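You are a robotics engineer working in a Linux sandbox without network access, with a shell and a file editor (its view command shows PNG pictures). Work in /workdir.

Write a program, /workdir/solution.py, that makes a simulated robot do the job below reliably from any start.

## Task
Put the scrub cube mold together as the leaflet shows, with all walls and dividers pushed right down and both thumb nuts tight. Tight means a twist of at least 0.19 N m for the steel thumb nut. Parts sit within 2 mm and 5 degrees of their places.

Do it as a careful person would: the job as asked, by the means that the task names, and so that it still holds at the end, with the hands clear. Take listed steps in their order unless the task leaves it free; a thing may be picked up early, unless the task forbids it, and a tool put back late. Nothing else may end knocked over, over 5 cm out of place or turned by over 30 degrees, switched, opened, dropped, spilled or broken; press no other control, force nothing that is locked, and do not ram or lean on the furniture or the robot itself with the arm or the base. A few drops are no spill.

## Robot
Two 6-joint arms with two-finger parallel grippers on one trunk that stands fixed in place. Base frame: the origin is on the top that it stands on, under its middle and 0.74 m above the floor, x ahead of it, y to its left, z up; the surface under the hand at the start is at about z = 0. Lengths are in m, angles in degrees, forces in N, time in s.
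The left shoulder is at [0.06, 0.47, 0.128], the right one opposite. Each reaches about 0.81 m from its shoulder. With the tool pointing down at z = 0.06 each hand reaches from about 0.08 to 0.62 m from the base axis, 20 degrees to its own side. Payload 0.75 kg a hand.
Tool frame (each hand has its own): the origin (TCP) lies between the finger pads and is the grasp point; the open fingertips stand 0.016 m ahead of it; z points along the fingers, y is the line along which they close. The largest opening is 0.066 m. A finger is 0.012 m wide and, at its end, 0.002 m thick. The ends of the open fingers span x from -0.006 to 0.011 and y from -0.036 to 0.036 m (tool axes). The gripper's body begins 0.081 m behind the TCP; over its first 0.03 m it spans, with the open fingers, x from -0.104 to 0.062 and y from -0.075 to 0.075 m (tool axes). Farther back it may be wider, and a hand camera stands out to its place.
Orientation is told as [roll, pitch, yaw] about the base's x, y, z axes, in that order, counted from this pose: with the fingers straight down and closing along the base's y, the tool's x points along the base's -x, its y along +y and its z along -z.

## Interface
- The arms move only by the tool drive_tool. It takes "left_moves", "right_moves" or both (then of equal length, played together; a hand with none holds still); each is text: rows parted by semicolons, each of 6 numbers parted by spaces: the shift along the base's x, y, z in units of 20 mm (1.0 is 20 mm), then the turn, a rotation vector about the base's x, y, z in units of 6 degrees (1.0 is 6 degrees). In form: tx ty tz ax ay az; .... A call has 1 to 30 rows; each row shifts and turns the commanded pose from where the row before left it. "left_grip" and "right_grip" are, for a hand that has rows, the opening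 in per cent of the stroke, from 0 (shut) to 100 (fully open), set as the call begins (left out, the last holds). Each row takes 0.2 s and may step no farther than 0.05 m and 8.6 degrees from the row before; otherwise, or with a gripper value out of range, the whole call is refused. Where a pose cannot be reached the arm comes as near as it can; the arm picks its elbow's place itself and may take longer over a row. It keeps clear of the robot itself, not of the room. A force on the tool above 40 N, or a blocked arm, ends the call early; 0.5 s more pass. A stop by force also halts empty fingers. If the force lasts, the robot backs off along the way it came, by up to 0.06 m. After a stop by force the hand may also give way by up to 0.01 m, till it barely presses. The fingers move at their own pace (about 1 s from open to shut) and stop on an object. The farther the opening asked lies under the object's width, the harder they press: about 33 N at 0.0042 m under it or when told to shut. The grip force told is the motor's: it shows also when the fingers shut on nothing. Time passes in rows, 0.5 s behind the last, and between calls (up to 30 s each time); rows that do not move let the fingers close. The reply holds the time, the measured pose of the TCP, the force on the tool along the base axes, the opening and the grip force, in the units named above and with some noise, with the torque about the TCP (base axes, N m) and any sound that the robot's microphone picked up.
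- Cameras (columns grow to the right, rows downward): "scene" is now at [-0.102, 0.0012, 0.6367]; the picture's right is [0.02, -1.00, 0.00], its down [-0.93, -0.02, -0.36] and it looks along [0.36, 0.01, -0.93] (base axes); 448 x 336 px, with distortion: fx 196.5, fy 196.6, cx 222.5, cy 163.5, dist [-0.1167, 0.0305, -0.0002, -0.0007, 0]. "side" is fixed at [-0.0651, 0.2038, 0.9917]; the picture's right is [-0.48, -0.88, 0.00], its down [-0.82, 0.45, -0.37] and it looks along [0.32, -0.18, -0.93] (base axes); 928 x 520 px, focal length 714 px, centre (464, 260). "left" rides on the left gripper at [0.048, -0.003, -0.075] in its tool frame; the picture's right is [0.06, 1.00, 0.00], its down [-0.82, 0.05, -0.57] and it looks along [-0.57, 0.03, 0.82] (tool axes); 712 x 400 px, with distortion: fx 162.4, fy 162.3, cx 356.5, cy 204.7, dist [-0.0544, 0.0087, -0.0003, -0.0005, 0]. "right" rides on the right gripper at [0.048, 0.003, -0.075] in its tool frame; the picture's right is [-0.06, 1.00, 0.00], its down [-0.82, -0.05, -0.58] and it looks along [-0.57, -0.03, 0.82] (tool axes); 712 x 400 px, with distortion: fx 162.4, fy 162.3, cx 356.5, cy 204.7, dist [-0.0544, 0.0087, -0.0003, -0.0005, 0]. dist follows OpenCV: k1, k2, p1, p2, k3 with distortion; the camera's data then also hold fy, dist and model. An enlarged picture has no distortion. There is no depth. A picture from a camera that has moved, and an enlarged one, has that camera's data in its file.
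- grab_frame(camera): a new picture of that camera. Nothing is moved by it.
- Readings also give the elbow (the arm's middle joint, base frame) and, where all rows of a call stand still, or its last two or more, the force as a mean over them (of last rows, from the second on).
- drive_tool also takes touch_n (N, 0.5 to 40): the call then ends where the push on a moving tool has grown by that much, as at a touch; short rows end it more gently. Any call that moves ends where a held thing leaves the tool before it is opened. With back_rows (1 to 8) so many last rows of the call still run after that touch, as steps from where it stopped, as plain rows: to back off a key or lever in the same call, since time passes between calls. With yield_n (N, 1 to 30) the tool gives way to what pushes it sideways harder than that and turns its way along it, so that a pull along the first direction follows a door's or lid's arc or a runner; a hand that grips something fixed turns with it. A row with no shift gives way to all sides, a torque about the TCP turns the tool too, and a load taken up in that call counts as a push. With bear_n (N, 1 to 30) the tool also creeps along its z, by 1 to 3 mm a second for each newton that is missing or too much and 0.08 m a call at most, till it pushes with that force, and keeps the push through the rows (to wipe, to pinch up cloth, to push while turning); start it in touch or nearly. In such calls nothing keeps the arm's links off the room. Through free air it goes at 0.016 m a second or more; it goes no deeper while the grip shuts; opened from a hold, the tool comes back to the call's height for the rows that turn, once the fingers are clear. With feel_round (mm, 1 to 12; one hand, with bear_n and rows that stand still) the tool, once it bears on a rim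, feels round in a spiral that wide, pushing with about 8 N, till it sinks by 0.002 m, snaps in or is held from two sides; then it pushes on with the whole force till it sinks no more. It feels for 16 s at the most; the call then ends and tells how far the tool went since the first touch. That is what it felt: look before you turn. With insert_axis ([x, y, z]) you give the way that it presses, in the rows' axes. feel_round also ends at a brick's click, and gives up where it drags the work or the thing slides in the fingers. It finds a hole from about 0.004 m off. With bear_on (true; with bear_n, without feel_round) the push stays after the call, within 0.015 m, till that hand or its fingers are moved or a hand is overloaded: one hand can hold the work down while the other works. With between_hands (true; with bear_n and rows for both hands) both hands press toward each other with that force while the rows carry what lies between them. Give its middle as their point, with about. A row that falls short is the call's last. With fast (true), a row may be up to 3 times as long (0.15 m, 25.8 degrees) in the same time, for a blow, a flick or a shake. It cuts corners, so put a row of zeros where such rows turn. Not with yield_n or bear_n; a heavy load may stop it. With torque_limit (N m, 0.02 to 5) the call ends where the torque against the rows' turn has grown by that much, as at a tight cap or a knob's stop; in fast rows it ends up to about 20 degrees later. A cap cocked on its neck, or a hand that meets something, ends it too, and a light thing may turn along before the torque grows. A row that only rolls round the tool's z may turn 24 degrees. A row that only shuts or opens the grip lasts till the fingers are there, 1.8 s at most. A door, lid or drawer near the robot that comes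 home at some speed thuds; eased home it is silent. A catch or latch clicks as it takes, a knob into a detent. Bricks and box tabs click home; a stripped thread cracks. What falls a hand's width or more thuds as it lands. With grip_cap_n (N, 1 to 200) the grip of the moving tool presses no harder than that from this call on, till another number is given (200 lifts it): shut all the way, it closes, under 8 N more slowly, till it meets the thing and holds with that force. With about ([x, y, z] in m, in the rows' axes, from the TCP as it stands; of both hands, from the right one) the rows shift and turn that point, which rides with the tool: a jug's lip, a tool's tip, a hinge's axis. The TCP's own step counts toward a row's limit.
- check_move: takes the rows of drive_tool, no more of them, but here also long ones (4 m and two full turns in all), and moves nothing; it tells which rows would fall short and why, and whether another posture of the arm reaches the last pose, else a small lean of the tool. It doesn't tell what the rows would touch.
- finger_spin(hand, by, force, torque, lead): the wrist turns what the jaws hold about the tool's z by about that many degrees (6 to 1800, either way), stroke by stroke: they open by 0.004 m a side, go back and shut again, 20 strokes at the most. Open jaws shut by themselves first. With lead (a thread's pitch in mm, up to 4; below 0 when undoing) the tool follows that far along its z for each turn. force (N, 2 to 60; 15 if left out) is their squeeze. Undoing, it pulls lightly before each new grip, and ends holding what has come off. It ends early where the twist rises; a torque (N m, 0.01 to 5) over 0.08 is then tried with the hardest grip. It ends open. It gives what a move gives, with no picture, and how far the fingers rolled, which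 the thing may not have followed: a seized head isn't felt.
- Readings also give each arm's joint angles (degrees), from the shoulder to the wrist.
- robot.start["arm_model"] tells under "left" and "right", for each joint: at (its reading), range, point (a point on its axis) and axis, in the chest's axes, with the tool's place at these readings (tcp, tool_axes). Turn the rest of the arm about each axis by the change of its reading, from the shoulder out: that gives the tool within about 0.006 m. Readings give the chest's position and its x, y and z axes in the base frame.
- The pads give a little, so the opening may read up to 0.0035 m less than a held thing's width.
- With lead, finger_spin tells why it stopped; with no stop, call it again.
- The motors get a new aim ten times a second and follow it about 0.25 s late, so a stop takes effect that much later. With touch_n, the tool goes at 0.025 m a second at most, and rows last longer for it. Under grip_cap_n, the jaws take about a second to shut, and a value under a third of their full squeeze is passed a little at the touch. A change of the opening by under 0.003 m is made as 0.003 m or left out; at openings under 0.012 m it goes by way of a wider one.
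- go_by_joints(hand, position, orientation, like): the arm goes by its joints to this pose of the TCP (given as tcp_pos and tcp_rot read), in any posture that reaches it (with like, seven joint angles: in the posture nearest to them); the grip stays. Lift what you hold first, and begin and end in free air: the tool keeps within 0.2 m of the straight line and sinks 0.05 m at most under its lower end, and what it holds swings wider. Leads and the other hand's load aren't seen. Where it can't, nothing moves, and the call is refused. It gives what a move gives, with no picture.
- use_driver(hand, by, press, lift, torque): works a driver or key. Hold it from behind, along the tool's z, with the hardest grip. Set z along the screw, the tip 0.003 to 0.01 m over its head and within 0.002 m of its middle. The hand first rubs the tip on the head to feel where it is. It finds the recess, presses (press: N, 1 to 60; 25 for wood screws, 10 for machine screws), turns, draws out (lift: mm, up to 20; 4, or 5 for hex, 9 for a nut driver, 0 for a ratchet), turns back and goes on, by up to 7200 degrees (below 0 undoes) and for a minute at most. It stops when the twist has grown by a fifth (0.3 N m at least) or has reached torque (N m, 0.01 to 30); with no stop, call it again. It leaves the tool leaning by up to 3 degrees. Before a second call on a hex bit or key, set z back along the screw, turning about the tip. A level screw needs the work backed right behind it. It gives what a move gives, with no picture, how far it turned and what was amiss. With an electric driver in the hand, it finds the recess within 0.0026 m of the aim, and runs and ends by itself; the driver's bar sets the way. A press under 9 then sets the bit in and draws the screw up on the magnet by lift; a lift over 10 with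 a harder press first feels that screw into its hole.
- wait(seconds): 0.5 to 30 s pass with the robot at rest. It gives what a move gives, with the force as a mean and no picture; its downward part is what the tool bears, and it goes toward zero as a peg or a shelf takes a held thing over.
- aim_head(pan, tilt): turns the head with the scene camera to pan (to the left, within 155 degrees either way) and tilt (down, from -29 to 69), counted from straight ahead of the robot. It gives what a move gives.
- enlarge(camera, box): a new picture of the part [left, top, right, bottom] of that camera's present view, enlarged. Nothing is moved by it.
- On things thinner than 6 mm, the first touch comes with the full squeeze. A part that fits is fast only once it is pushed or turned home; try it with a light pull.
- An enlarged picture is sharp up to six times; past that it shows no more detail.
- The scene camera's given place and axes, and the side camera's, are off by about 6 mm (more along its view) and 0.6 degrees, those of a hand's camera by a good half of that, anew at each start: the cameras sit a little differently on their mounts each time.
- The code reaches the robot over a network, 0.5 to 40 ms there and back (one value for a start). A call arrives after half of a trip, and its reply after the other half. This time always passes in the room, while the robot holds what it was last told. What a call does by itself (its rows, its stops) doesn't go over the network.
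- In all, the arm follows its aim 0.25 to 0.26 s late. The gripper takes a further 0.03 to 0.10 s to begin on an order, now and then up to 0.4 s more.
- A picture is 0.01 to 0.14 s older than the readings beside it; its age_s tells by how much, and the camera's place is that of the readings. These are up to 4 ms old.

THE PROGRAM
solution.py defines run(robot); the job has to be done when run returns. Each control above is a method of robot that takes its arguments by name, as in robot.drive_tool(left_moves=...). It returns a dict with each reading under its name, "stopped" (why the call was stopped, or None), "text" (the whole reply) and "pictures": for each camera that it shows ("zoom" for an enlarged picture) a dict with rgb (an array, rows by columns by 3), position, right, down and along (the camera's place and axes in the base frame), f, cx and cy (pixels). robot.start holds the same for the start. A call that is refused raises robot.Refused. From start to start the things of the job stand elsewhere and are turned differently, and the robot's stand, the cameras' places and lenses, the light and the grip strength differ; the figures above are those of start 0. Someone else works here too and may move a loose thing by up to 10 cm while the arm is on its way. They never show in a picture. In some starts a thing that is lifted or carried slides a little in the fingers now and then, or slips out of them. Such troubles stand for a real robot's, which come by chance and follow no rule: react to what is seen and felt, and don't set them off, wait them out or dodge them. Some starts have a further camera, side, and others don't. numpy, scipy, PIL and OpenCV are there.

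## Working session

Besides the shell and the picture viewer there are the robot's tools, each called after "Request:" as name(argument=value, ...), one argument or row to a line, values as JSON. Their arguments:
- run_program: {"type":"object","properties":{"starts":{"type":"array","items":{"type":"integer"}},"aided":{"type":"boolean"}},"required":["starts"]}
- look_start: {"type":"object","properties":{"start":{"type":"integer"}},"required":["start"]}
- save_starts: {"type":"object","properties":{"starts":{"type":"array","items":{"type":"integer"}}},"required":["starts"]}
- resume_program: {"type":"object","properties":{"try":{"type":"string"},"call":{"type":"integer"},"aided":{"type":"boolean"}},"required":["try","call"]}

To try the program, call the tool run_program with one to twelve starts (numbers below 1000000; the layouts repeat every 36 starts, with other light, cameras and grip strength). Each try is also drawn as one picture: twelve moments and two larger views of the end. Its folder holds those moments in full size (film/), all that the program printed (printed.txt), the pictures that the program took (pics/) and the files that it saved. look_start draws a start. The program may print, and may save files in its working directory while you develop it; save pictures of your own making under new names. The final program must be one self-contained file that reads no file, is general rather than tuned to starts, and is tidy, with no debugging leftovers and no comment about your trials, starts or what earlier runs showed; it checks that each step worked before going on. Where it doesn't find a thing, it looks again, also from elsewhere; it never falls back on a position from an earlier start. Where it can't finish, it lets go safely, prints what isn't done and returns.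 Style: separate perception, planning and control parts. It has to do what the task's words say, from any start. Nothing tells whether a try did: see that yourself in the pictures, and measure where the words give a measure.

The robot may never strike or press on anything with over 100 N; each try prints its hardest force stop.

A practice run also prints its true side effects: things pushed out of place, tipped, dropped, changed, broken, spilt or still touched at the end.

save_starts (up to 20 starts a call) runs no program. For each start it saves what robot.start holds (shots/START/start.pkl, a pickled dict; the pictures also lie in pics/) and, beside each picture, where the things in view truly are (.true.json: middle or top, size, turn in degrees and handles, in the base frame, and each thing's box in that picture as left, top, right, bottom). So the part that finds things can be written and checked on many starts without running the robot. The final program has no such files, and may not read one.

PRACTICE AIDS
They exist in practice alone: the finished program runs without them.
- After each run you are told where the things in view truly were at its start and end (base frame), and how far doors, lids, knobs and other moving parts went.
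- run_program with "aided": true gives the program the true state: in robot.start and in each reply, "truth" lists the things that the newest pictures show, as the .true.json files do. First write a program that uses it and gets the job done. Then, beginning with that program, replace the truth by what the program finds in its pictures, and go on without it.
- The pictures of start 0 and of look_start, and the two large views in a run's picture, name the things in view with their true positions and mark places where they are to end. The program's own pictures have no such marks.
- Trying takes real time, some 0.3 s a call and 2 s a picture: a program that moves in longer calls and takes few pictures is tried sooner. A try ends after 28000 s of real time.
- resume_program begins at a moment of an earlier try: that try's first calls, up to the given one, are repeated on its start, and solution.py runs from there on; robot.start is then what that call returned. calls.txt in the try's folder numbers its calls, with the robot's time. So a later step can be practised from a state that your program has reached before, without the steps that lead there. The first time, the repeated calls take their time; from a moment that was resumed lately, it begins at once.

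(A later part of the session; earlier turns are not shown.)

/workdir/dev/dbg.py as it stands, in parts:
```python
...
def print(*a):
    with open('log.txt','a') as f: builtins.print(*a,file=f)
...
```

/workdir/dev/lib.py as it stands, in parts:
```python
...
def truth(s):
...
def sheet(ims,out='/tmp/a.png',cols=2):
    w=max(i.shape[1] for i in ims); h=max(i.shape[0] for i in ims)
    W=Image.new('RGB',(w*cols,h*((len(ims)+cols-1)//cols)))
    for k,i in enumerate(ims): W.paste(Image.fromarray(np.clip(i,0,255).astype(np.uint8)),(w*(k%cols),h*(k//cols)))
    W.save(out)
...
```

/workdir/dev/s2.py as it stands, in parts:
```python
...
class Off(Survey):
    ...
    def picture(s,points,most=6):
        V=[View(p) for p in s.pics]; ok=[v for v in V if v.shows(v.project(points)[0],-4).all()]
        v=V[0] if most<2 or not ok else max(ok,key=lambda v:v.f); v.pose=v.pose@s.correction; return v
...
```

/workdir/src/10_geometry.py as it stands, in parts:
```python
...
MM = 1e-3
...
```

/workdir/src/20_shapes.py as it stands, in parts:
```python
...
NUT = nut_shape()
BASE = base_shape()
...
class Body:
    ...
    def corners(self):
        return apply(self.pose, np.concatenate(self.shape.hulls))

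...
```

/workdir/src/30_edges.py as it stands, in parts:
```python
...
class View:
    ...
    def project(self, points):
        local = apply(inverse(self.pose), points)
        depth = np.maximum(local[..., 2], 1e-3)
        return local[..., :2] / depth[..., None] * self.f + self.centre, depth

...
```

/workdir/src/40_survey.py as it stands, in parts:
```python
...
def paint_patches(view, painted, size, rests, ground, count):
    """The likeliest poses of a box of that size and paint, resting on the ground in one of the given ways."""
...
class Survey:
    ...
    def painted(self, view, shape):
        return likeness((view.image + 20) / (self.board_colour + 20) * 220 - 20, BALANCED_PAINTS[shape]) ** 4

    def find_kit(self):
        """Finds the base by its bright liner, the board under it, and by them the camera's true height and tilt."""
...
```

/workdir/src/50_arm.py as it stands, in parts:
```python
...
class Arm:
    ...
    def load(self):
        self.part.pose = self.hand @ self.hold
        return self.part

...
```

```bash
cd /workdir; cat src/70_skills.py; cat dev/dbg.py dev/e15.py dev/mk.sh
```

```text
# ======================================================================
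# Control: taking, lowering and tightening
# ======================================================================

TIGHT = 0.19


class Trouble(Exception):
    """A move did not work out."""


class Worker:
    """Carries out one move with one arm, while the other arm's camera watches."""
    CLEAR = 0.09          # above the base's foot, the studs and all that is built stay under this

    def __init__(self, move, kit, watcher):
        self.move, self.kit, self.watcher = move, kit, watcher
        self.arm, self.part, self.step = move.arm, move.part, move.step
        self.thickness = self.part.shape.size[1]

    def go(self, *goals, **options):
        stopped = self.arm.go(*goals, **options)
        if stopped:
            raise Trouble(stopped)

    def line_up(self, goal):
        for _ in range(3):
            self.go(goal, pace=0.005)
            miss = self.arm.miss(goal)
            if norm(miss[:2]) < 0.8 * MM and norm(miss[3:]) < 0.5 * DEG:
                return

    def rise(self):
        """Straight up till the hand and its load are above everything."""
        arm = self.arm
        lowest = (arm.load() if arm.part else arm.body()).corners()[:, 2].min()
        lift = self.kit.base.centre[2] + self.CLEAR - lowest
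        if lift > 0.004:
            self.go(shifted(arm.hand, Z * lift), pace=0.02)

    def grips_part(self):
        return self.thickness - 0.0045 < self.arm.opening < self.thickness + 0.002 and self.arm.opening > 0.0004

    def take(self):
        arm, part = self.arm, self.part

        def short_of_grip(distance):
            return part.pose @ self.move.grip @ pose(-Z * distance)

        def look(shift_mm, turn_deg):
            self.kit.settle(part)
            if not measure_part(arm, self.kit, part, [shift_mm, shift_mm, 1], [1.2, 0.5, turn_deg]):
                raise Trouble(f"the {part.shape.name} is not where it was")

        self.rise()
        above = short_of_grip(0.07)
        above[2, 3] = max(above[2, 3], self.kit.base.centre[2] + self.CLEAR + 0.02)
        arm.swing_to(above)
        arm.set_fingers(min(self.thickness + 0.02, arm.STROKE))
        look(3, 2)
        self.go(short_of_grip(0.028), pace=0.02)
        look(1.5, 1)
        for _ in range(4):
            self.go(short_of_grip(0), pace=0.012)
            look(1, 1)
            if norm(arm.miss(short_of_grip(0))[:3]) < 1.5 * MM:
                break
        arm.set_fingers(0)
        if not self.grips_part():
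            raise Trouble(f"the fingers did not close on the {part.shape.name}")
        arm.part = part
        arm.hold = arm.steady_hold = squared(inverse(arm.hand) @ part.pose)

    def check_hold(self, views):
        if not (self.grips_part() and measure_hold(self.arm, self.kit, views)):
            raise Trouble(f"the {self.part.shape.name} is not seen in the fingers")

    def look(self):
        """Measures the mold and the held part. A hand sees a thin part only edge on, so the other one helps."""
        arm, view = self.arm, wide_view(self.arm)
        if arm.part:
            arm.load()
        if not measure_mold(arm, self.kit, view):
            raise Trouble("the mold is not where it was")
        if arm.part:
            self.check_hold([view] + (side_views(self.watcher, arm, self.kit) if self.thickness < 0.005 else []))
        return view

    def foot(self):
        """The middle of the part's underside, as a frame of the part."""
        return pose(-Z * self.part.shape.size[2] / 2)

    def offset(self):
        """How far the part's underside is from its seat, in the seat's axes."""
        seat = seat_of(self.move, self.kit) @ self.foot()
        return step_between(np.eye(4), inverse(seat) @ self.part.pose @ self.foot())

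    def end_heights(self):
        offset = self.offset()
        return offset[2] + np.array([1, -1]) * offset[4] * self.part.shape.size[0] / 2

    def dip(self, height):
        """Over grooves, the end that the camera sees best hangs lower, to go in first."""
        entering = self.step.in_grooves and height > self.step.entry - 3.5 * MM
        return entering * np.sign(self.arm.hold[0, 0]) * 1.4 * MM

    def height(self):
        """How high the part is over its seat; in grooves, the end that lags behind counts."""
        height = self.offset()[2]
        return (self.end_heights() - np.array([1, -1]) * self.dip(height)).max() if self.step.in_grooves else height

    def over_seat(self, height, attempt=0):
        """The hand's pose that holds the part at a height over its seat; each attempt aims at another spot."""
        half = max(self.part.shape.size[0] / 2, 0.05)
        x, y, swing = 0.4 * MM * np.sqrt(attempt) * np.sin(attempt * np.array([2.4, 2.4, 3.9]) + [np.pi / 2, 0, 0])
        aim = pose((x, y, height), turn([0, self.dip(height) / half, swing / half]))
        return seat_of(self.move, self.kit) @ self.foot() @ aim @ inverse(self.arm.hold @ self.foot())

    def has_entered(self):
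        return self.step.has_entered(self.part, self.kit.base.pose @ self.move.seat)

    def carry(self):
        self.go(shifted(self.arm.hand, Z * 0.02), pace=0.008)
        self.rise()
        self.check_hold([wide_view(self.arm)])
        self.go(self.over_seat(self.CLEAR - self.move.seat[2, 3] + self.part.shape.size[2] / 2), pace=0.03)
        self.look()
        self.go(self.over_seat(self.step.entry + 0.008), pace=0.012)

    def lower(self):
        """Lets the part down. Where it catches, it is lifted a little and tried again a little firmer."""
        ledges, stalls, lowest = self.step.ledges, 0, np.inf
        for _ in range(70):
            self.look()
            height, ends = self.height(), self.end_heights()
            stalls = 0 if height < lowest - 1.0 * MM else stalls + 1
            lowest = lowest if stalls else height
            if ends.max() - ledges[-1] < 1.2 * MM or ends.mean() - ledges[-1] < min(0.7 * stalls, 2.5) * MM:
                return
            binds = self.step.in_grooves and ends.max() < self.step.entry - 2 * MM and abs(self.offset()[4]) > 4 * DEG
            if binds or stalls > 14:
                break
            gaps = np.subtract.outer(ends if self.step.in_grooves else [height], ledges)
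            gap = 0 if stalls else gaps[gaps > -1.2 * MM].min(initial=height - ledges[-1])
            if gap > 0.009:
                self.go(self.over_seat(height - min(gap - 2 * MM, 0.005 + self.thickness / 3)), pace=0.004)
            else:
                hover = self.over_seat(height - max(gap, 0) + 1.5 * MM, stalls)
                self.line_up(hover)
                self.go(shifted(hover, -Z * min(4.5 + 0.4 * stalls, 8) * MM), pace=0.003)
        raise Trouble(f"the {self.part.shape.name} does not go in")

    def press_home(self):
        self.go(self.over_seat(-0.007), pace=0.004)
        self.go(self.over_seat(-0.001), pace=0.01)

    def open_fingers(self):
        self.arm.follow([self.arm.joints] * 2, opening=self.thickness + 0.016)
        self.arm.part = None

    def let_go(self):
        self.open_fingers()
        self.go(self.arm.hand @ pose(-Z * 0.03), pace=0.012)

    def nut_height(self):
        """How far the nut is above its seat."""
        view = self.look()
        self.part.pose = shifted(seat_of(self.move, self.kit), Z * self.offset()[2])
        if not measure_part(self.arm, self.kit, self.part, [0.3, 0.3, 1], [1, 1, 0], view):
            raise Trouble("the thumb nut is not seen on its stud")
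        return self.offset()[2]

    def regrip_nut(self, pinch, room):
        """Takes the nut afresh at that point of the hand, with room for the wrist to turn it."""
        arm = self.arm
        self.open_fingers()
        arm.roll_wrist(min(max(arm.wrist_room(1) - room, 12 * DEG - arm.wrist_room(-1)), 0))
        self.nut_height()
        rim = apply(self.part.pose, self.step.grip_points[0] - Z * self.step.grip_depth)
        self.line_up(downward(rim, heading(-arm.hand[:3, 0])) @ pose(-pinch))
        arm.set_fingers(0)
        if not self.grips_part():
            raise Trouble("the fingers did not close on the thumb nut")

    def run_down(self):
        """Runs the nut down its stud by whole turns of the wrist, till it resists."""
        arm = self.arm
        for _ in range(14):
            self.regrip_nut(NUT_IN_HAND, 2 * np.pi)
            self.go(shifted(arm.hand, -Z * MM))
            pace = (23 if self.offset()[2] > 3.2 * MM else 12) * DEG
            if arm.roll_wrist(arm.wrist_room(1) - 12 * DEG, pace, torque_limit=0.11):
                return
        raise Trouble("the thumb nut does not run down")

    def twist_tight(self):
        arm, twists = self.arm, [0]
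        self.regrip_nut(PAD, 60 * DEG)
        start, pivot = arm.hand, self.part.centre
        for angle in np.arange(2.5, 30, 1.2) * DEG:
            self.go(motion(np.r_[0, 0, 0, -Z * angle], pivot) @ start)
            twists.append(arm.torque[2])
            if np.mean(twists[-2:]) > TIGHT + 0.1:
                return True
        return np.mean(twists[-6:]) > TIGHT + 0.04

    def tighten(self):
        for _ in range(3):
            self.run_down()
            if self.twist_tight() and self.nut_height() < 1.5 * MM:
                return
        raise Trouble("the thumb nut does not get tight")

    def work(self):
        if not (self.part.shape is NUT and self.has_entered()):
            self.take()
            if not self.has_entered():
                self.carry()
            self.lower()
        if self.part.shape is NUT:
            self.tighten()
        else:
            self.press_home()
        self.let_go()


import pickle, time
np.set_printoptions(precision=2, suppress=True, linewidth=200)
SH={'long mold wall':LONG_WALL,'short mold wall':SHORT_WALL,'long divider':LONG_DIVIDER,'short divider':SHORT_DIVIDER,'steel thumb nut':NUT,'mold base':BASE,'mold parts board':BOARD}
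def fs(s): return '[%s | %s]'%(' '.join('%5.2f'%v for v in s[:3]/MM),' '.join('%5.2f'%v for v in s[3:]/DEG))
def draw(p,scale=1):
    im=np.clip(p.view.image,0,255).astype(np.uint8)
    im=cv2.resize(im,None,fx=scale,fy=scale,interpolation=cv2.INTER_CUBIC)
    ag=(p.weights*np.exp(-.5*(p.offsets/1.2)**2)).max(1) if len(p.points) else []
    for uv,a in zip(p.pixels,ag):
        cv2.circle(im,tuple(int(round(v*16)) for v in (uv+.5)*scale-.5),18,(0,255,0) if a>.4 else (0,90,255) if a>.15 else (255,0,0),-1,cv2.LINE_AA,4)
    return im
_n=[0]
def dump(m,tag):
    for p in m.probes:
        _n[0]+=1; cv2.imwrite('m%03d_%s.jpg'%(_n[0],tag),draw(p)[...,::-1],[cv2.IMWRITE_JPEG_QUALITY,92])
    return _n[0]
class Proxy:
    def __init__(s,robot,n=0): s.__dict__.update(r=robot,n=n,start=robot.start,last=robot.start,truth=robot.start.get('truth'))
    def __getattr__(s,k):
        if k.startswith('__') or k=='r': raise AttributeError(k)
        f=getattr(s.r,k)
        if k=='Refused': return f
        def g(**a):
            s.n+=1; r=f(**a)
            if 'left_tcp_pos' in r: s.last=r
            if r.get('truth'): s.truth=r['truth']
            for key in r:
                if 'sound' in key or 'hear' in key or 'micro' in key: print('   SOUND',s.n,key,r[key])
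            if r.get('stopped'): print('   STOP',s.n,k,r['stopped'])
            return r
        return g
_G=globals()
class _Pk(pickle.Pickler):
    def persistent_id(s,o):
        if type(o) is Proxy: return 'robot'
        if isinstance(o,type) and _G.get(o.__name__) is o: return o.__name__
        if isinstance(o,Shape):
            for k,v in _G.items():
                if v is o: return k
        if isinstance(o,Step): return 'STEPS[%d]'%STEPS.index(o)
def checkpoint(P,state,tag):
    with open('ck_%d.pkl'%P.n,'wb') as f: _Pk(f).dump(state)
    print('== checkpoint',P.n,tag,'t=%.0f'%P.last['time'])
def restore(robot,run,n):
    P=Proxy(robot,n)
    class U(pickle.Unpickler):
        def persistent_load(s,k): return P if k=='robot' else eval(k,_G)
    return P,U(open('/workdir/runs/%s/ck_%d.pkl'%(run,n),'rb')).load()
import builtins
def print(*a):
    with open('log.txt','a') as f: builtins.print(*a,file=f)
import sys
_me=match_edges; _M=[]; _last={'hold':(0,0),'mold':(0,0)}
def match_edges(*a,**k):
    m=_me(*a,**k); _M.append((m,m.bodies[0].pose)); return m
def _watch(tag):
    f=_G['measure_'+tag]
    def g(*a,**k):
        _M.clear(); ok=f(*a,**k); m=max(_M,key=lambda x:x[0].support)[0]; c=_last[tag+'n']=_last.get(tag+'n',0)+1
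        d=step_between(_M[0][1],m.bodies[0].pose); big=norm(d[:3])>.002 or norm(d[3:])>1.5*DEG
        _last[tag]=(dump(m,tag) if (tag=='part' or m.support<0.85 or big or c%6==0) else 0,m.support)
        if not ok or big or m.support<0.8: print('  #%d'%_last[tag][0],tag,'' if ok else 'FAILED',fs(d),' '.join('%.2f'%x[0].support for x in _M),m.count)
        return ok
    _G['measure_'+tag]=g
for _t in ('hold','mold','part'): _watch(_t)
def _wrap(cls,name,before=None,after=None):
    f=getattr(cls,name)
    def g(s,*a,**k):
        if before: before(s)
        r=f(s,*a,**k)
        if after: after(s,r)
        return r
    setattr(cls,name,g)
def _true(P,part):
    T=[t for t in P.truth or [] if SH.get(t['name']) is part.shape]
    if not T: return ''
    t=min(T,key=lambda t:norm(t['centre']-part.centre)); z=part.corners()[:,2]
    return 'T %s %s'%(((t['centre']-part.centre)/MM).round(1),((t['foot_top_z']-np.r_[z.min(),z.max()])/MM).round(1))+' foot %.0f'%(t['foot_top_z'][0]/MM)
def _say(s,r):
    a=s.arm; fr=sys._getframe(2); L=fr.f_locals
    print('   ',fr.f_code.co_name[:4],L.get('stalls',' '),fs(s.offset()),'c%d'%a.robot.n,'F%.0f,%.0f,%.1f'%tuple(a.force),'#%d %.2f'%_last['hold'],'#%d %.2f'%_last['mold'],_true(s.arm.robot,s.part))
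_wrap(Worker,'look',after=_say)
_wrap(Worker,'lower',before=lambda s:(print('  hold',fs(step_between(inverse(s.move.grip),s.arm.hold)),'w',s.arm.opening,'stretch %.3f'%s.arm.stretch(s.arm.hand),np.degrees(s.arm.joints).round()),checkpoint(s.arm.robot,[STATE,s],'lower')),after=lambda s,r:print('  lowered t=%.0f'%s.arm.robot.last['time']))
_wrap(Worker,'tighten',before=lambda s:checkpoint(s.arm.robot,[STATE,s],'tighten'),after=lambda s,r:print('  TIGHT',s.arm.torque,'base',s.kit.base.centre/MM,'%.1f'%(heading(s.kit.base.pose[:3,0])/DEG)))
_wrap(Worker,'nut_height',after=lambda s,r:print('      hand',(s.arm.hand[:3,3]-s.part.centre)/MM,s.arm.hand[:2,2]/DEG,'base',s.kit.base.centre/MM,'%.1f'%(heading(s.kit.base.pose[:3,0])/DEG)))
def aided_kit(robot):
    T=robot.start['truth']
    parts=[Body(SH[t['name']],flat_pose(*t['centre'],t['yaw']*DEG)) for t in T if t['name'] in SH and SH[t['name']] not in (BASE,BOARD)]
    B=np.mean([p.centre for p in parts if p.shape is LONG_WALL],0)-[0.094,0.232,0.02]
    return Kit(Body(BASE,flat_pose(*B,-90*DEG)),Body(BOARD,flat_pose(*(B+[.03,0,0]),-90*DEG)),parts)
_go=Arm.go; MISS=[]
def _go2(s,*g,**k):
    q=s.joints; r=_go(s,*g,**k); MISS.append((sys._getframe(2).f_code.co_name,s.side,s.part and s.part.shape.name,q,s.joints,s.joints_for(s.within_reach(g[-1])),s.miss(g[-1]),s.force,s.torque)); return r
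Arm.go=_go2
def park(a):
    s=1 if a.side=='left' else -1
    if a.hand[2,3]<0.12: a.go(a.within_reach(shifted(a.hand,Z*(0.14-a.hand[2,3]))))
    a.swing_to(downward([0.28,0.5 if s>0 else -0.36,0.22],-s*10*DEG))
def calibrate(a,kit):
    B=kit.base.centre; s=1 if a.side=='left' else -1
    a.swing_to(a.within_reach(downward(B+[0,0.04*s,0.12],-90*s*DEG))); a.set_fingers(0.04)
    print('fingers',measure_fingers(a),fs(step_between(a.told_mount,a.mount)))
    for d,yaw in (([0,0.1*s,0.18],-90*s),([-0.04,0.05*s,0.13],0),([0,0.02*s,0.13],70*s),([0.02,0.05*s,0.13],-160*s)):
        a.swing_to(a.within_reach(downward(B+d,yaw*DEG))); a.set_fingers(0.04); h=copy.deepcopy(a.calibration); print(measure_hand(a,kit),fs(step_between(h.hand(a.joints),a.hand)))
def pics(P,kit,more=[]):
    P.aim_head(pan=15,tilt=62); lens=P.grab_frame(camera='scene')['pictures']['scene']; C=inverse(camera_pose(lens)); T=P.truth
    print('PICS',P.n); pickle.dump(T,open('truth_%d.pkl'%P.n,'wb'))
    for x,y,z in [(0.3,0.1,1.8),(0.3,-0.12,3),(0.3,0.1,3),(0.26,0.34,3),(*kit.base.centre[:2],6)]+[(*p.centre[:2],6) for p in more]: enlarged(P,'scene',lens,apply(C,[(x,y,0.02)]),z)
    return T
def run(robot):
    try: run1(robot)
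    finally: pickle.dump(MISS,open('miss.pkl','wb'))
def run1(robot):
    global STATE
    P=Proxy(robot); kit=aided_kit(robot); arms=[Arm(P,'left'),Arm(P,'right')]; STATE=[kit,arms]
    park(arms[0]); park(arms[1]); pics(P,kit,[p for p in kit.loose if p.shape in (SHORT_WALL,NUT)]); calibrate(arms[1],kit); park(arms[1]); calibrate(arms[0],kit); last=arms[0]; bad=0
    for step in STEPS:
        free=list(range(len(step.places)))
        while free:
            checkpoint(P,STATE,step.shape.name)
            mv=next_move(arms,kit,step,free); print('MOVE',step.shape.name,mv.arm.side,mv.place,'cost %.1f'%mv.cost,'lean %.0f'%np.degrees(np.arcsin(mv.grip[2,0])))
            if mv.arm is not last: park(last)
            last=mv.arm; w=Worker(mv,kit)
            try:
                w.work(); free.remove(mv.place); kit.loose.remove(mv.part); kit.placed[mv.part]=mv.seat; mv.part.pose=kit.base.pose@mv.seat
                w.go(shifted(last.hand,np.r_[kit.base.centre[:2]-last.hand[:2,3]-0.03*last.hand[:2,0],0.15-last.hand[2,3]]),opening=0.066)
                m=measure_play(last,kit,w.look()); print('  PLAY #%d'%dump(m,'play'),' '.join('%.2f'%m.support_of(p) for p in kit.placed),fs(w.offset()))
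            except Trouble as e:
                print('TROUBLE',step.shape.name,e,'hand',last.hand[:3,3]/MM); checkpoint(P,[STATE,w],'trouble'); wide_view(last); bad+=1
                if last.part and w.grips_part() and not w.has_entered(): return
                w.let_go(); w.rise(); park(last); T=pics(P,kit)
                T=[t for t in T if SH.get(t['name']) is step.shape and all(norm(t['centre']-p.centre)>0.006 for p in kit.placed)]
                print('FOUND',[(t['centre'],t['yaw'],t['tilt']) for t in T])
                new=[Body(step.shape,flat_pose(*t['centre'],t['yaw']*DEG)) for t in T]; pics(P,kit,new)
                if bad>4 or any(t['tilt']>12 for t in T) or step.shape is NUT: return
                kit.loose=[p for p in kit.loose if p.shape is not step.shape]+new
    park(last); pics(P,kit); print('DONE')
#!/bin/bash
# usage: mk.sh [dev files...]  -> solution.py
cd /workdir; cat src/[1-9]*.py > solution.py
for f in "$@"; do echo >> solution.py; cat dev/$f >> solution.py; done
python3 -m py_compile solution.py && wc -l solution.py
```

```bash
cd /workdir; cat dev/lib.py dev/s2.py dev/sum.py dev/lg.sh dev/p3.py; ls runs | tail -30
```

```text
import glob,pickle,json,time,sys
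for _f in sorted(glob.glob('/workdir/src/[1-9]*.py')): exec(compile(open(_f).read(),_f,'exec'))
from PIL import Image
np.set_printoptions(precision=2,suppress=True,linewidth=200)
SH={'long mold wall':LONG_WALL,'short mold wall':SHORT_WALL,'long divider':LONG_DIVIDER,'short divider':SHORT_DIVIDER,'steel thumb nut':NUT,'mold base':BASE,'mold parts board':BOARD}
def truth(s):
    T={}
    for f in glob.glob(f'/workdir/shots/{s%36}/pics/*.true.json'):
        for t in json.load(open(f))['things']: T[(t['name'],tuple(t['centre']))]=t
    out=[]
    for k in sorted(T):
        t=T[k]
        if t['name'] not in SH: continue
        c=list(t['centre']); sh=SH[t['name']]
        if sh in (BASE,BOARD): c[2]=0.009
        b=Body(sh,flat_pose(*c,t['yaw']*DEG)); b.tilt=t['tilt']; out.append(b)
    return out
def fs(s): return '[%s | %s]'%(' '.join('%5.2f'%v for v in s[:3]/MM),' '.join('%5.2f'%v for v in s[3:]/DEG))
def draw(p,scale=1):
    im=np.clip(p.view.image,0,255).astype(np.uint8)
    im=cv2.resize(im,None,fx=scale,fy=scale,interpolation=cv2.INTER_CUBIC)
    ag=(p.weights*np.exp(-.5*(p.offsets/1.2)**2)).max(1) if len(p.points) else []
    for uv,a in zip(p.pixels,ag):
        cv2.circle(im,tuple(int(round(v*16)) for v in (uv+.5)*scale-.5),20,(0,255,0) if a>.4 else (0,90,255) if a>.15 else (255,0,0),-1,cv2.LINE_AA,4)
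    return im
def sheet(ims,out='/tmp/a.png',cols=2):
    w=max(i.shape[1] for i in ims); h=max(i.shape[0] for i in ims)
    W=Image.new('RGB',(w*cols,h*((len(ims)+cols-1)//cols)))
    for k,i in enumerate(ims): W.paste(Image.fromarray(np.clip(i,0,255).astype(np.uint8)),(w*(k%cols),h*(k//cols)))
    W.save(out)
def tcp(r,h):
    return pose(r[h+'_tcp_pos'],Rotation.from_euler('xyz',r[h+'_tcp_rot'],degrees=True).as_matrix()@np.diag([-1.,1,-1]))
def looks(path):
    L=pickle.load(open(path,'rb')); last=None
    for n,k,r,c in L:
        if 'left_tcp_pos' in r: last=r
        if n=='enlarge': yield k['camera'],r['pictures']['zoom'],last,c
def zooms(run):
    calls=[int(l.split()[0]) for l in open(f'/workdir/runs/{run}/calls.txt') if 'enlarge' in l]
    files=sorted(glob.glob(f'/workdir/runs/{run}/pics/*_zoom.png'),key=lambda f:int(f.split('/')[-1].split('_')[0]))
    return dict(zip(calls[-len(files):],files))
def picture(f):
    d=json.load(open(f[:-4]+'.json')); d['rgb']=np.array(Image.open(f).convert('RGB')); return d
class Replay:
    def __init__(s,run): s.z=zooms(run); s.n=0
    def enlarge(s,**k): return {'pictures':{'zoom':picture(s.z[s.n])}}
def restore(run,n):
    P=Replay(run); P.n=n; G=globals()
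    class U(pickle.Unpickler):
        def persistent_load(s,k): return P if k=='robot' else eval(k,G)
    return P,U(open('/workdir/runs/%s/ck_%d.pkl'%(run,n),'rb')).load()
def cks(run): return [(int(l.split()[2]),l.split()[3]) for l in open(f'/workdir/runs/{run}/log.txt') if l.startswith('== checkpoint')]
from lib import *
import lib
class Off(Survey):
    AIMS=((15,62),)
    def __init__(s,run,n=None):
        super().__init__(None); z=zooms(run); n=n or min(z); s.pics=[]
        while n in z: s.pics.append(picture(z[n])); n+=1
        s.aim=s.AIMS[0]; s.lens=s.pics[0]; s.log=[]
    def picture(s,points,most=6):
        V=[View(p) for p in s.pics]; ok=[v for v in V if v.shows(v.project(points)[0],-4).all()]
        v=V[0] if most<2 or not ok else max(ok,key=lambda v:v.f); v.pose=v.pose@s.correction; return v
    def examine(s,*a):
        m=super().examine(*a); s.log.append(m); return m
if __name__=='__main__':
  for r in sys.argv[1:]:
    r=r.split('/')[-1]; T=truth(int(r.split('start')[1])); S=Off(r); t0=time.time(); kit=S.find_kit()
    if not kit: print(r,'NO KIT'); continue
    tb=[b for b in T if b.shape is BASE][0].pose; tb=tb@flat_pose(0,0,0,np.pi*(tb[:3,0]@kit.base.pose[:3,0]<0)); G=tb@inverse(kit.base.pose)
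    print(r,fs(step_between(tb,kit.base.pose)),'board',fs(step_between([b for b in T if b.shape is BOARD][0].pose,G@kit.board.pose)),'%.1fs'%(time.time()-t0),'bs %.2f'%match_edges([S.picture(kit.base.corners(),1)],[kit.board],[],[on_surface([kit.board],.1,.1)]).support)
    o=''
    for st in STEPS:
        t0=time.time(); S.log=[]; S.find_parts(kit,st.shape,len(st.places)); o+='  %dx %.0fs'%(len(S.log),time.time()-t0)
        for p in kit.loose:
            if p.shape is st.shape:
                t=min((b for b in T if b.shape is p.shape),key=lambda b:norm(b.centre-apply(G,p.centre))); m=[m for m in S.log if m.moved[m.bodies[0]] is p][0]
                dy=wrap(2*(heading((G@p.pose)[:3,0])-heading(t.pose[:3,0])))/2/DEG*(p.shape is not NUT)
                o+=' (%.2f %.0f y%.0f t%.0f/%.0f)'%(m.support,norm(t.centre-apply(G,p.centre))/MM,abs(dy),np.degrees(np.arccos(min(1,p.pose[2,2]))),t.tilt)
    print(o)
import sys,glob,re
for f in sorted(glob.glob('/workdir/runs/%s_*/log.txt'%sys.argv[1]),key=lambda f:int(f.split('start')[1].split('/')[0])):
    out=[]; n=0; ck=0
    def flush():
        global n
        if n: out.append(str(n))
        n=0
    for l in open(f):
        w=l.split()
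        if not w: continue
        if l.startswith('== check'): ck=w[2]
        if w[0]=='lowe': n+=1
        if w[0]=='MOVE': flush(); out.append('| '+w[1][0].upper()+w[2][0]+w[3][0]+(':'+w[-1] if w[-1] not in('0','-0') else ''))
        if w[0]=='TIGHT': flush(); out.append('T'+l.split(']')[0].split()[-1])
        if w[0]=='STOP' and 'torque grew' not in l: out.append('<STOP %s %s>'%(w[1],l.split(':',1)[-1].strip()[:40]))
        if w[0] in('TROUBLE','FOUND','DONE','NOT','Not'): flush(); out.append('\n    @%s '%ck+l.strip()[:130])
    print(f.split('/')[3],' '.join(out))
#!/bin/bash
# lg.sh run ck lines
grep -B1 -A$3 "checkpoint $2 " /workdir/runs/$1/log.txt | sed -e 's/#0 //g' -e 's/ foot.*//' -e 's/  */ /g' -e 's/\] \[[^]]*\]$/]/' | cut -c1-150
from lib import *
import lib
run,n,c=sys.argv[1],int(sys.argv[2]),int(sys.argv[3])
P,((kit,arms),w)=restore(run,n); a=w.arm; a.steady_hold=squared(inverse(w.move.grip))
M=[]; me=lib.match_edges
def me2(*x,**k): m=me(*x,**k); M.append(m); return m
lib.match_edges=me2
P.n=c; v=wide_view(a); measure_hold(a,v); m=max(M,key=lambda m:m.support); p=m.probes[0]
loc=apply(inverse(a.part.pose),p.points)/MM
for i in np.argsort(p.pixels[:,1]):
    if abs(p.normals[i,1])>0.7: print(loc[i].round(1),p.pixels[i].round(1),p.on_outline[i],(p.offsets[i]*p.normals[i,1])[:3],p.weights[i][:3])
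print(fs(np.sqrt(np.diag(m.covariance(m.freedoms[0])))))
im=draw(p,5); sheet([im[0:670,1600:1950],im[660:1330,1600:1950],im[1320:1990,1600:1950]],cols=3)
006_start26
006_start33
006_start34
017_start1
017_start3
017_start4
017_start8
018_start1
018_start3
018_start4
019_start1
019_start2
019_start26
019_start3
019_start4
019_start8
020_start1
021_start3
022_start1
022_start10
022_start12
022_start13
022_start2
022_start26
022_start3
022_start9
```

```bash
cd /workdir/dev; cat s3.py; time python3 s2.py ../runs/022* ../runs/019_start{4,8}
```

```text
from s2 import *
ims=[]
for r in sorted(glob.glob('../runs/022*'))+['019_start4','019_start8']:
    r=r.split('/')[-1]; S=Off(r); k=S.find_kit(); v=S.picture(k.base.corners(),1); T=truth(int(r.split('start')[1])); tb=[b for b in T if b.shape is BASE][0]
    N=[b.centre-tb.centre+k.base.centre for b in T if b.shape is NUT]; p=S.painted(v,NUT); o=r
    for size in ((26,26,16),(21,21,12),(20,20,8)):
        G=paint_patches(v,p,np.array(size)*MM,[np.eye(3)],k.ground,30)
        o+='  '+str([next((i for i,g in enumerate(G) if norm((g[:3,3]-n)[:2])<0.01),None) for n in N])
    print(o); c=v.project(np.mean(N,0))[0].astype(int); sl=np.s_[c[1]-22:c[1]+22,c[0]-45:c[0]+45]
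    ims.append(cv2.resize(np.vstack([v.image[sl],np.repeat(255*p[sl][...,None],3,2)]),None,fx=3,fy=3))
sheet(ims,cols=5)
022_start1 [-4.63  1.23  0.00 |  0.00  0.00 -0.54] board [-0.32 -1.27  0.00 |  0.00  0.00 -0.01] 0.9s bs 0.82
  4x 2s (0.97 0 y0 t0/0) (0.96 0 y0 t0/0)  4x 1s (0.99 1 y0 t0/0) (0.97 1 y0 t0/0)  8x 1s (0.70 149 y0 t180/0)  4x 1s (0.93 1 y0 t0/2) (0.84 1 y0 t0/2)  6x 1s (0.97 0 y0 t2/3) (0.96 0 y0 t0/3) (0.93 2 y0 t3/3)
022_start10 [-0.55  1.48  0.00 |  0.00  0.00  0.55] board [-0.54  0.49  0.00 |  0.00  0.00  0.02] 0.7s bs 0.78
  4x 1s (0.95 0 y0 t0/0) (0.92 0 y0 t0/0)  4x 1s (0.99 1 y0 t0/0) (0.98 0 y0 t0/0)  7x 1s (1.00 13 y0 t180/0) (0.96 0 y0 t0/0)  4x 2s (0.87 1 y0 t0/2) (0.81 1 y0 t0/2)  6x 1s (0.95 0 y0 t0/3) (0.92 3 y0 t4/3) (0.92 0 y0 t0/3)
022_start12 [ 3.92 -4.45  0.00 |  0.00  0.00  0.07] board [-0.55  0.80  0.00 |  0.00  0.00 -0.01] 0.8s bs 0.81
  4x 1s (0.97 0 y0 t0/0) (0.95 0 y0 t0/0)  4x 1s (0.99 0 y0 t0/0) (0.97 0 y0 t0/0)  5x 1s (0.96 0 y0 t0/0) (0.96 1 y0 t0/0)  4x 1s (0.96 5 y2 t10/2) (0.92 0 y0 t0/2)  6x 1s (0.94 2 y0 t3/3) (0.93 1 y0 t0/3) (0.91 1 y0 t0/3)
022_start13 [-1.98 -0.01  0.00 |  0.00  0.00 -0.08] board [-0.62  0.96  0.00 |  0.00  0.00 -0.13] 1.3s bs 0.84
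  4x 2s (0.96 1 y0 t0/0) (0.94 1 y0 t0/0)  4x 2s (1.00 1 y0 t0/0) (0.98 0 y0 t0/0)  8x 2s (0.96 0 y0 t0/0)  4x 1s (0.96 5 y1 t9/2) (0.92 1 y0 t0/2)  6x 2s (0.97 2 y0 t3/3) (0.94 0 y0 t0/3) (0.88 0 y0 t0/3)
022_start2 [-0.54  1.65  0.00 |  0.00  0.00 -0.27] board [-0.59  0.14  0.00 |  0.00  0.00  0.02] 1.3s bs 0.82
  4x 2s (0.99 1 y0 t0/0) (0.93 0 y0 t0/0)  4x 2s (1.00 0 y0 t0/0) (0.98 0 y0 t0/0)  8x 1s (0.85 11 y0 t180/0)  4x 1s (0.92 1 y1 t0/2) (0.90 0 y0 t0/2)  6x 1s (0.93 0 y1 t0/3) (0.90 0 y0 t0/3) (0.90 1 y0 t0/3)
022_start26 [-5.03 -7.49  0.00 |  0.00  0.00  0.17] board [-0.59 -0.52  0.00 |  0.00  0.00  0.04] 0.7s bs 0.83
  4x 2s (0.97 0 y0 t0/0) (0.91 0 y0 t0/0)  4x 1s (0.98 0 y0 t0/0) (0.94 1 y0 t0/0)  8x 1s (0.95 0 y0 t0/0)  4x 1s (0.85 0 y0 t0/2) (0.85 0 y0 t0/2)  6x 1s (0.95 2 y1 t4/3) (0.94 1 y0 t0/3) (0.93 1 y0 t0/3)
022_start3 [ 3.67 -0.35  0.00 |  0.00  0.00  0.23] board [-0.46  0.71  0.00 |  0.00  0.00 -0.00] 0.9s bs 0.85
  4x 2s (0.97 0 y0 t0/0) (0.96 1 y0 t0/0)  4x 1s (0.98 0 y0 t0/0) (0.98 0 y0 t0/0)  8x 1s (0.74 173 y0 t180/0)  4x 1s (0.96 5 y1 t10/2) (0.93 6 y2 t9/2)  6x 1s (0.95 4 y0 t3/3) (0.92 1 y1 t0/3) (0.91 0 y0 t0/3)
022_start9 [ 2.27  3.02  0.00 |  0.00  0.00  0.42] board [-0.58  0.94  0.00 |  0.00  0.00 -0.01] 0.7s bs 0.86
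  4x 2s (0.97 1 y0 t0/0) (0.92 0 y0 t0/0)  4x 1s (0.98 1 y0 t0/0) (0.98 0 y0 t0/0)  8x 1s (0.72 11 y0 t180/0)  4x 1s (0.88 1 y1 t0/2) (0.88 1 y0 t0/2)  10x 2s (0.93 4 y1 t7/3) (0.90 0 y0 t0/3) (0.73 1 y0 t180/3)
019_start4 [-0.01 -3.64  0.00 |  0.00  0.00 -0.08] board [-0.63 -0.60  0.00 |  0.00  0.00  0.08] 0.7s bs 0.84
  4x 1s (0.98 0 y0 t0/0) (0.95 0 y0 t0/0)  4x 2s (0.99 0 y0 t0/0) (0.98 0 y0 t0/0)  8x 1s  4x 1s (0.97 5 y2 t10/2) (0.91 2 y0 t3/2)  6x 1s (0.91 1 y0 t0/3) (0.89 1 y0 t2/3) (0.87 1 y0 t3/3)
019_start8 [-2.85 -5.92  0.00 |  0.00  0.00  0.17] board [-0.44 -39.38  0.00 |  0.00  0.00  0.04] 0.7s bs 0.63
  4x 2s (0.98 0 y0 t0/0) (0.93 0 y0 t0/0)  4x 1s (0.99 0 y0 t0/0) (0.97 0 y0 t0/0)  8x 1s (0.97 12 y0 t180/0)  4x 1s (0.94 5 y2 t10/2) (0.89 1 y0 t2/2)  6x 1s (0.89 1 y0 t0/3) (0.87 1 y0 t2/3) (0.83 1 y0 t3/3)
real	1m15.421s
user	1m1.543s
sys	0m0.690s
```

```bash
cd /workdir; ls runs/022_start2/pics | head -30; cat runs/022_start2/calls.txt | head -30
```

```text
000_left.json
000_left.png
000_right.json
000_right.png
000_scene.json
000_scene.png
000_side.json
000_side.png
004_scene.json
004_scene.png
005_zoom.json
005_zoom.png
006_zoom.json
006_zoom.png
007_zoom.json
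007_zoom.png
008_zoom.json
008_zoom.png
009_zoom.json
009_zoom.png
010_zoom.json
010_zoom.png
011_zoom.json
011_zoom.png
012_zoom.json
012_zoom.png
013_zoom.json
013_zoom.png
016_zoom.json
016_zoom.png
1 1.7 s go_by_joints
2 3.6 s go_by_joints
3 4.7 s aim_head
4 4.7 s grab_frame
5 4.7 s enlarge
6 4.8 s enlarge
7 4.8 s enlarge
8 4.8 s enlarge
9 4.8 s enlarge
10 4.8 s enlarge
11 4.8 s enlarge
12 4.8 s enlarge
13 4.8 s enlarge
14 6.9 s go_by_joints
15 8.0 s drive_tool
16 8.0 s enlarge
17 9.0 s go_by_joints
18 9.8 s drive_tool
19 9.8 s enlarge
20 11.8 s go_by_joints
21 12.5 s drive_tool
22 12.5 s enlarge
23 14.1 s go_by_joints
24 14.8 s drive_tool
25 14.8 s enlarge
26 18.6 s go_by_joints
27 19.3 s drive_tool
28 19.3 s enlarge
29 21.4 s go_by_joints
30 23.5 s go_by_joints
```

```bash
cd /workdir/dev; python3 s3.py
```

```text
022_start1  [10, None]  [1, 0]  [None, 0]
022_start10  [4, None]  [0, 1]  [None, 3]
022_start12  [4, 3]  [1, 0]  [0, 1]
022_start13  [6, 9]  [0, 1]  [2, 0]
022_start2  [14, None]  [0, None]  [0, None]
022_start26  [8, 3]  [0, 1]  [1, 0]
022_start3  [23, 11]  [0, 2]  [1, 4]
022_start9  [None, None]  [1, 0]  [0, 1]
019_start4  [21, 14]  [0, 1]  [0, 2]
019_start8  [None, None]  [0, 1]  [0, 1]
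```

View /tmp/a.png

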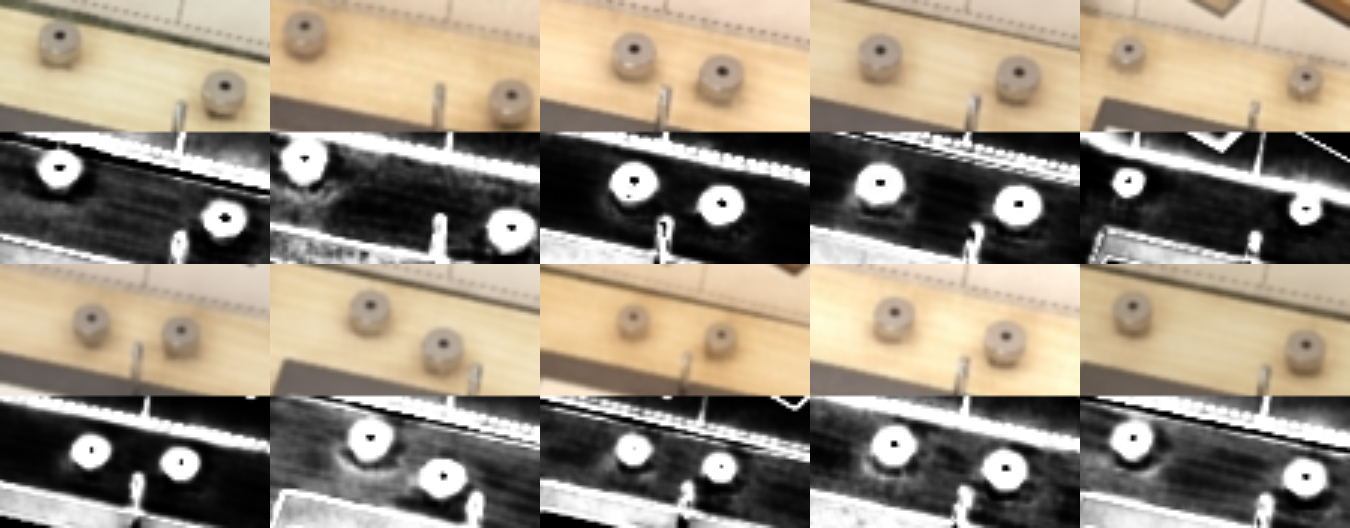

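```bash
cd /workdir/dev; cat > s4.py <<'E'
from s2 import *
r='022_start2'; S=Off(r); k=S.find_kit(); v=S.picture(k.base.corners(),1); T=truth(2); tb=[b for b in T if b.shape is BASE][0]
N=[b.centre-tb.centre+k.base.centre for b in T if b.shape is NUT]; p=S.painted(v,NUT)
print(np.array(N)/MM)
G=paint_patches(v,p,np.array((21,21,12))*MM,[np.eye(3)],k.ground,8)
print(np.array([g[:3,3] for g in G])/MM, k.board.centre)
im=v.image.copy()
for i,g in enumerate(G): c=v.project(g[:3,3])[0].astype(int); cv2.putText(im,str(i),tuple(map(int,c)),0,0.4,(255,0,0))
sheet([cv2.resize(im,None,fx=1.5,fy=1.5),cv2.resize(np.repeat(255*p[...,None],3,2),None,fx=1.5,fy=1.5)])
print([ (t['name'],t['centre']) for t in pickle.load(open('../runs/022_start2/truth_4.pkl','rb')) if 'nut' in t['name']])
E
sed -i 's/im=v.image.copy()/im=v.image.astype(np.uint8)/' s4.py; python3 s4.py
```

```text
[[384.46 169.65  17.  ]
 [394.46  30.65  17.  ]]
[[ 392.5  172.5   15. ]
 [ 442.5 -125.     6. ]
 [ 187.5  -10.    35. ]
 [ 617.5  322.5    6. ]
 [ 405.    32.5   15. ]
 [ 187.5  165.    35. ]
 [ 450.   280.     6. ]
 [ 187.5  107.5   35. ]] [0.29 0.08 0.01]
[('steel thumb nut', [0.395, 0.029, 0.017]), ('steel thumb nut', [0.385, 0.168, 0.017])]
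```

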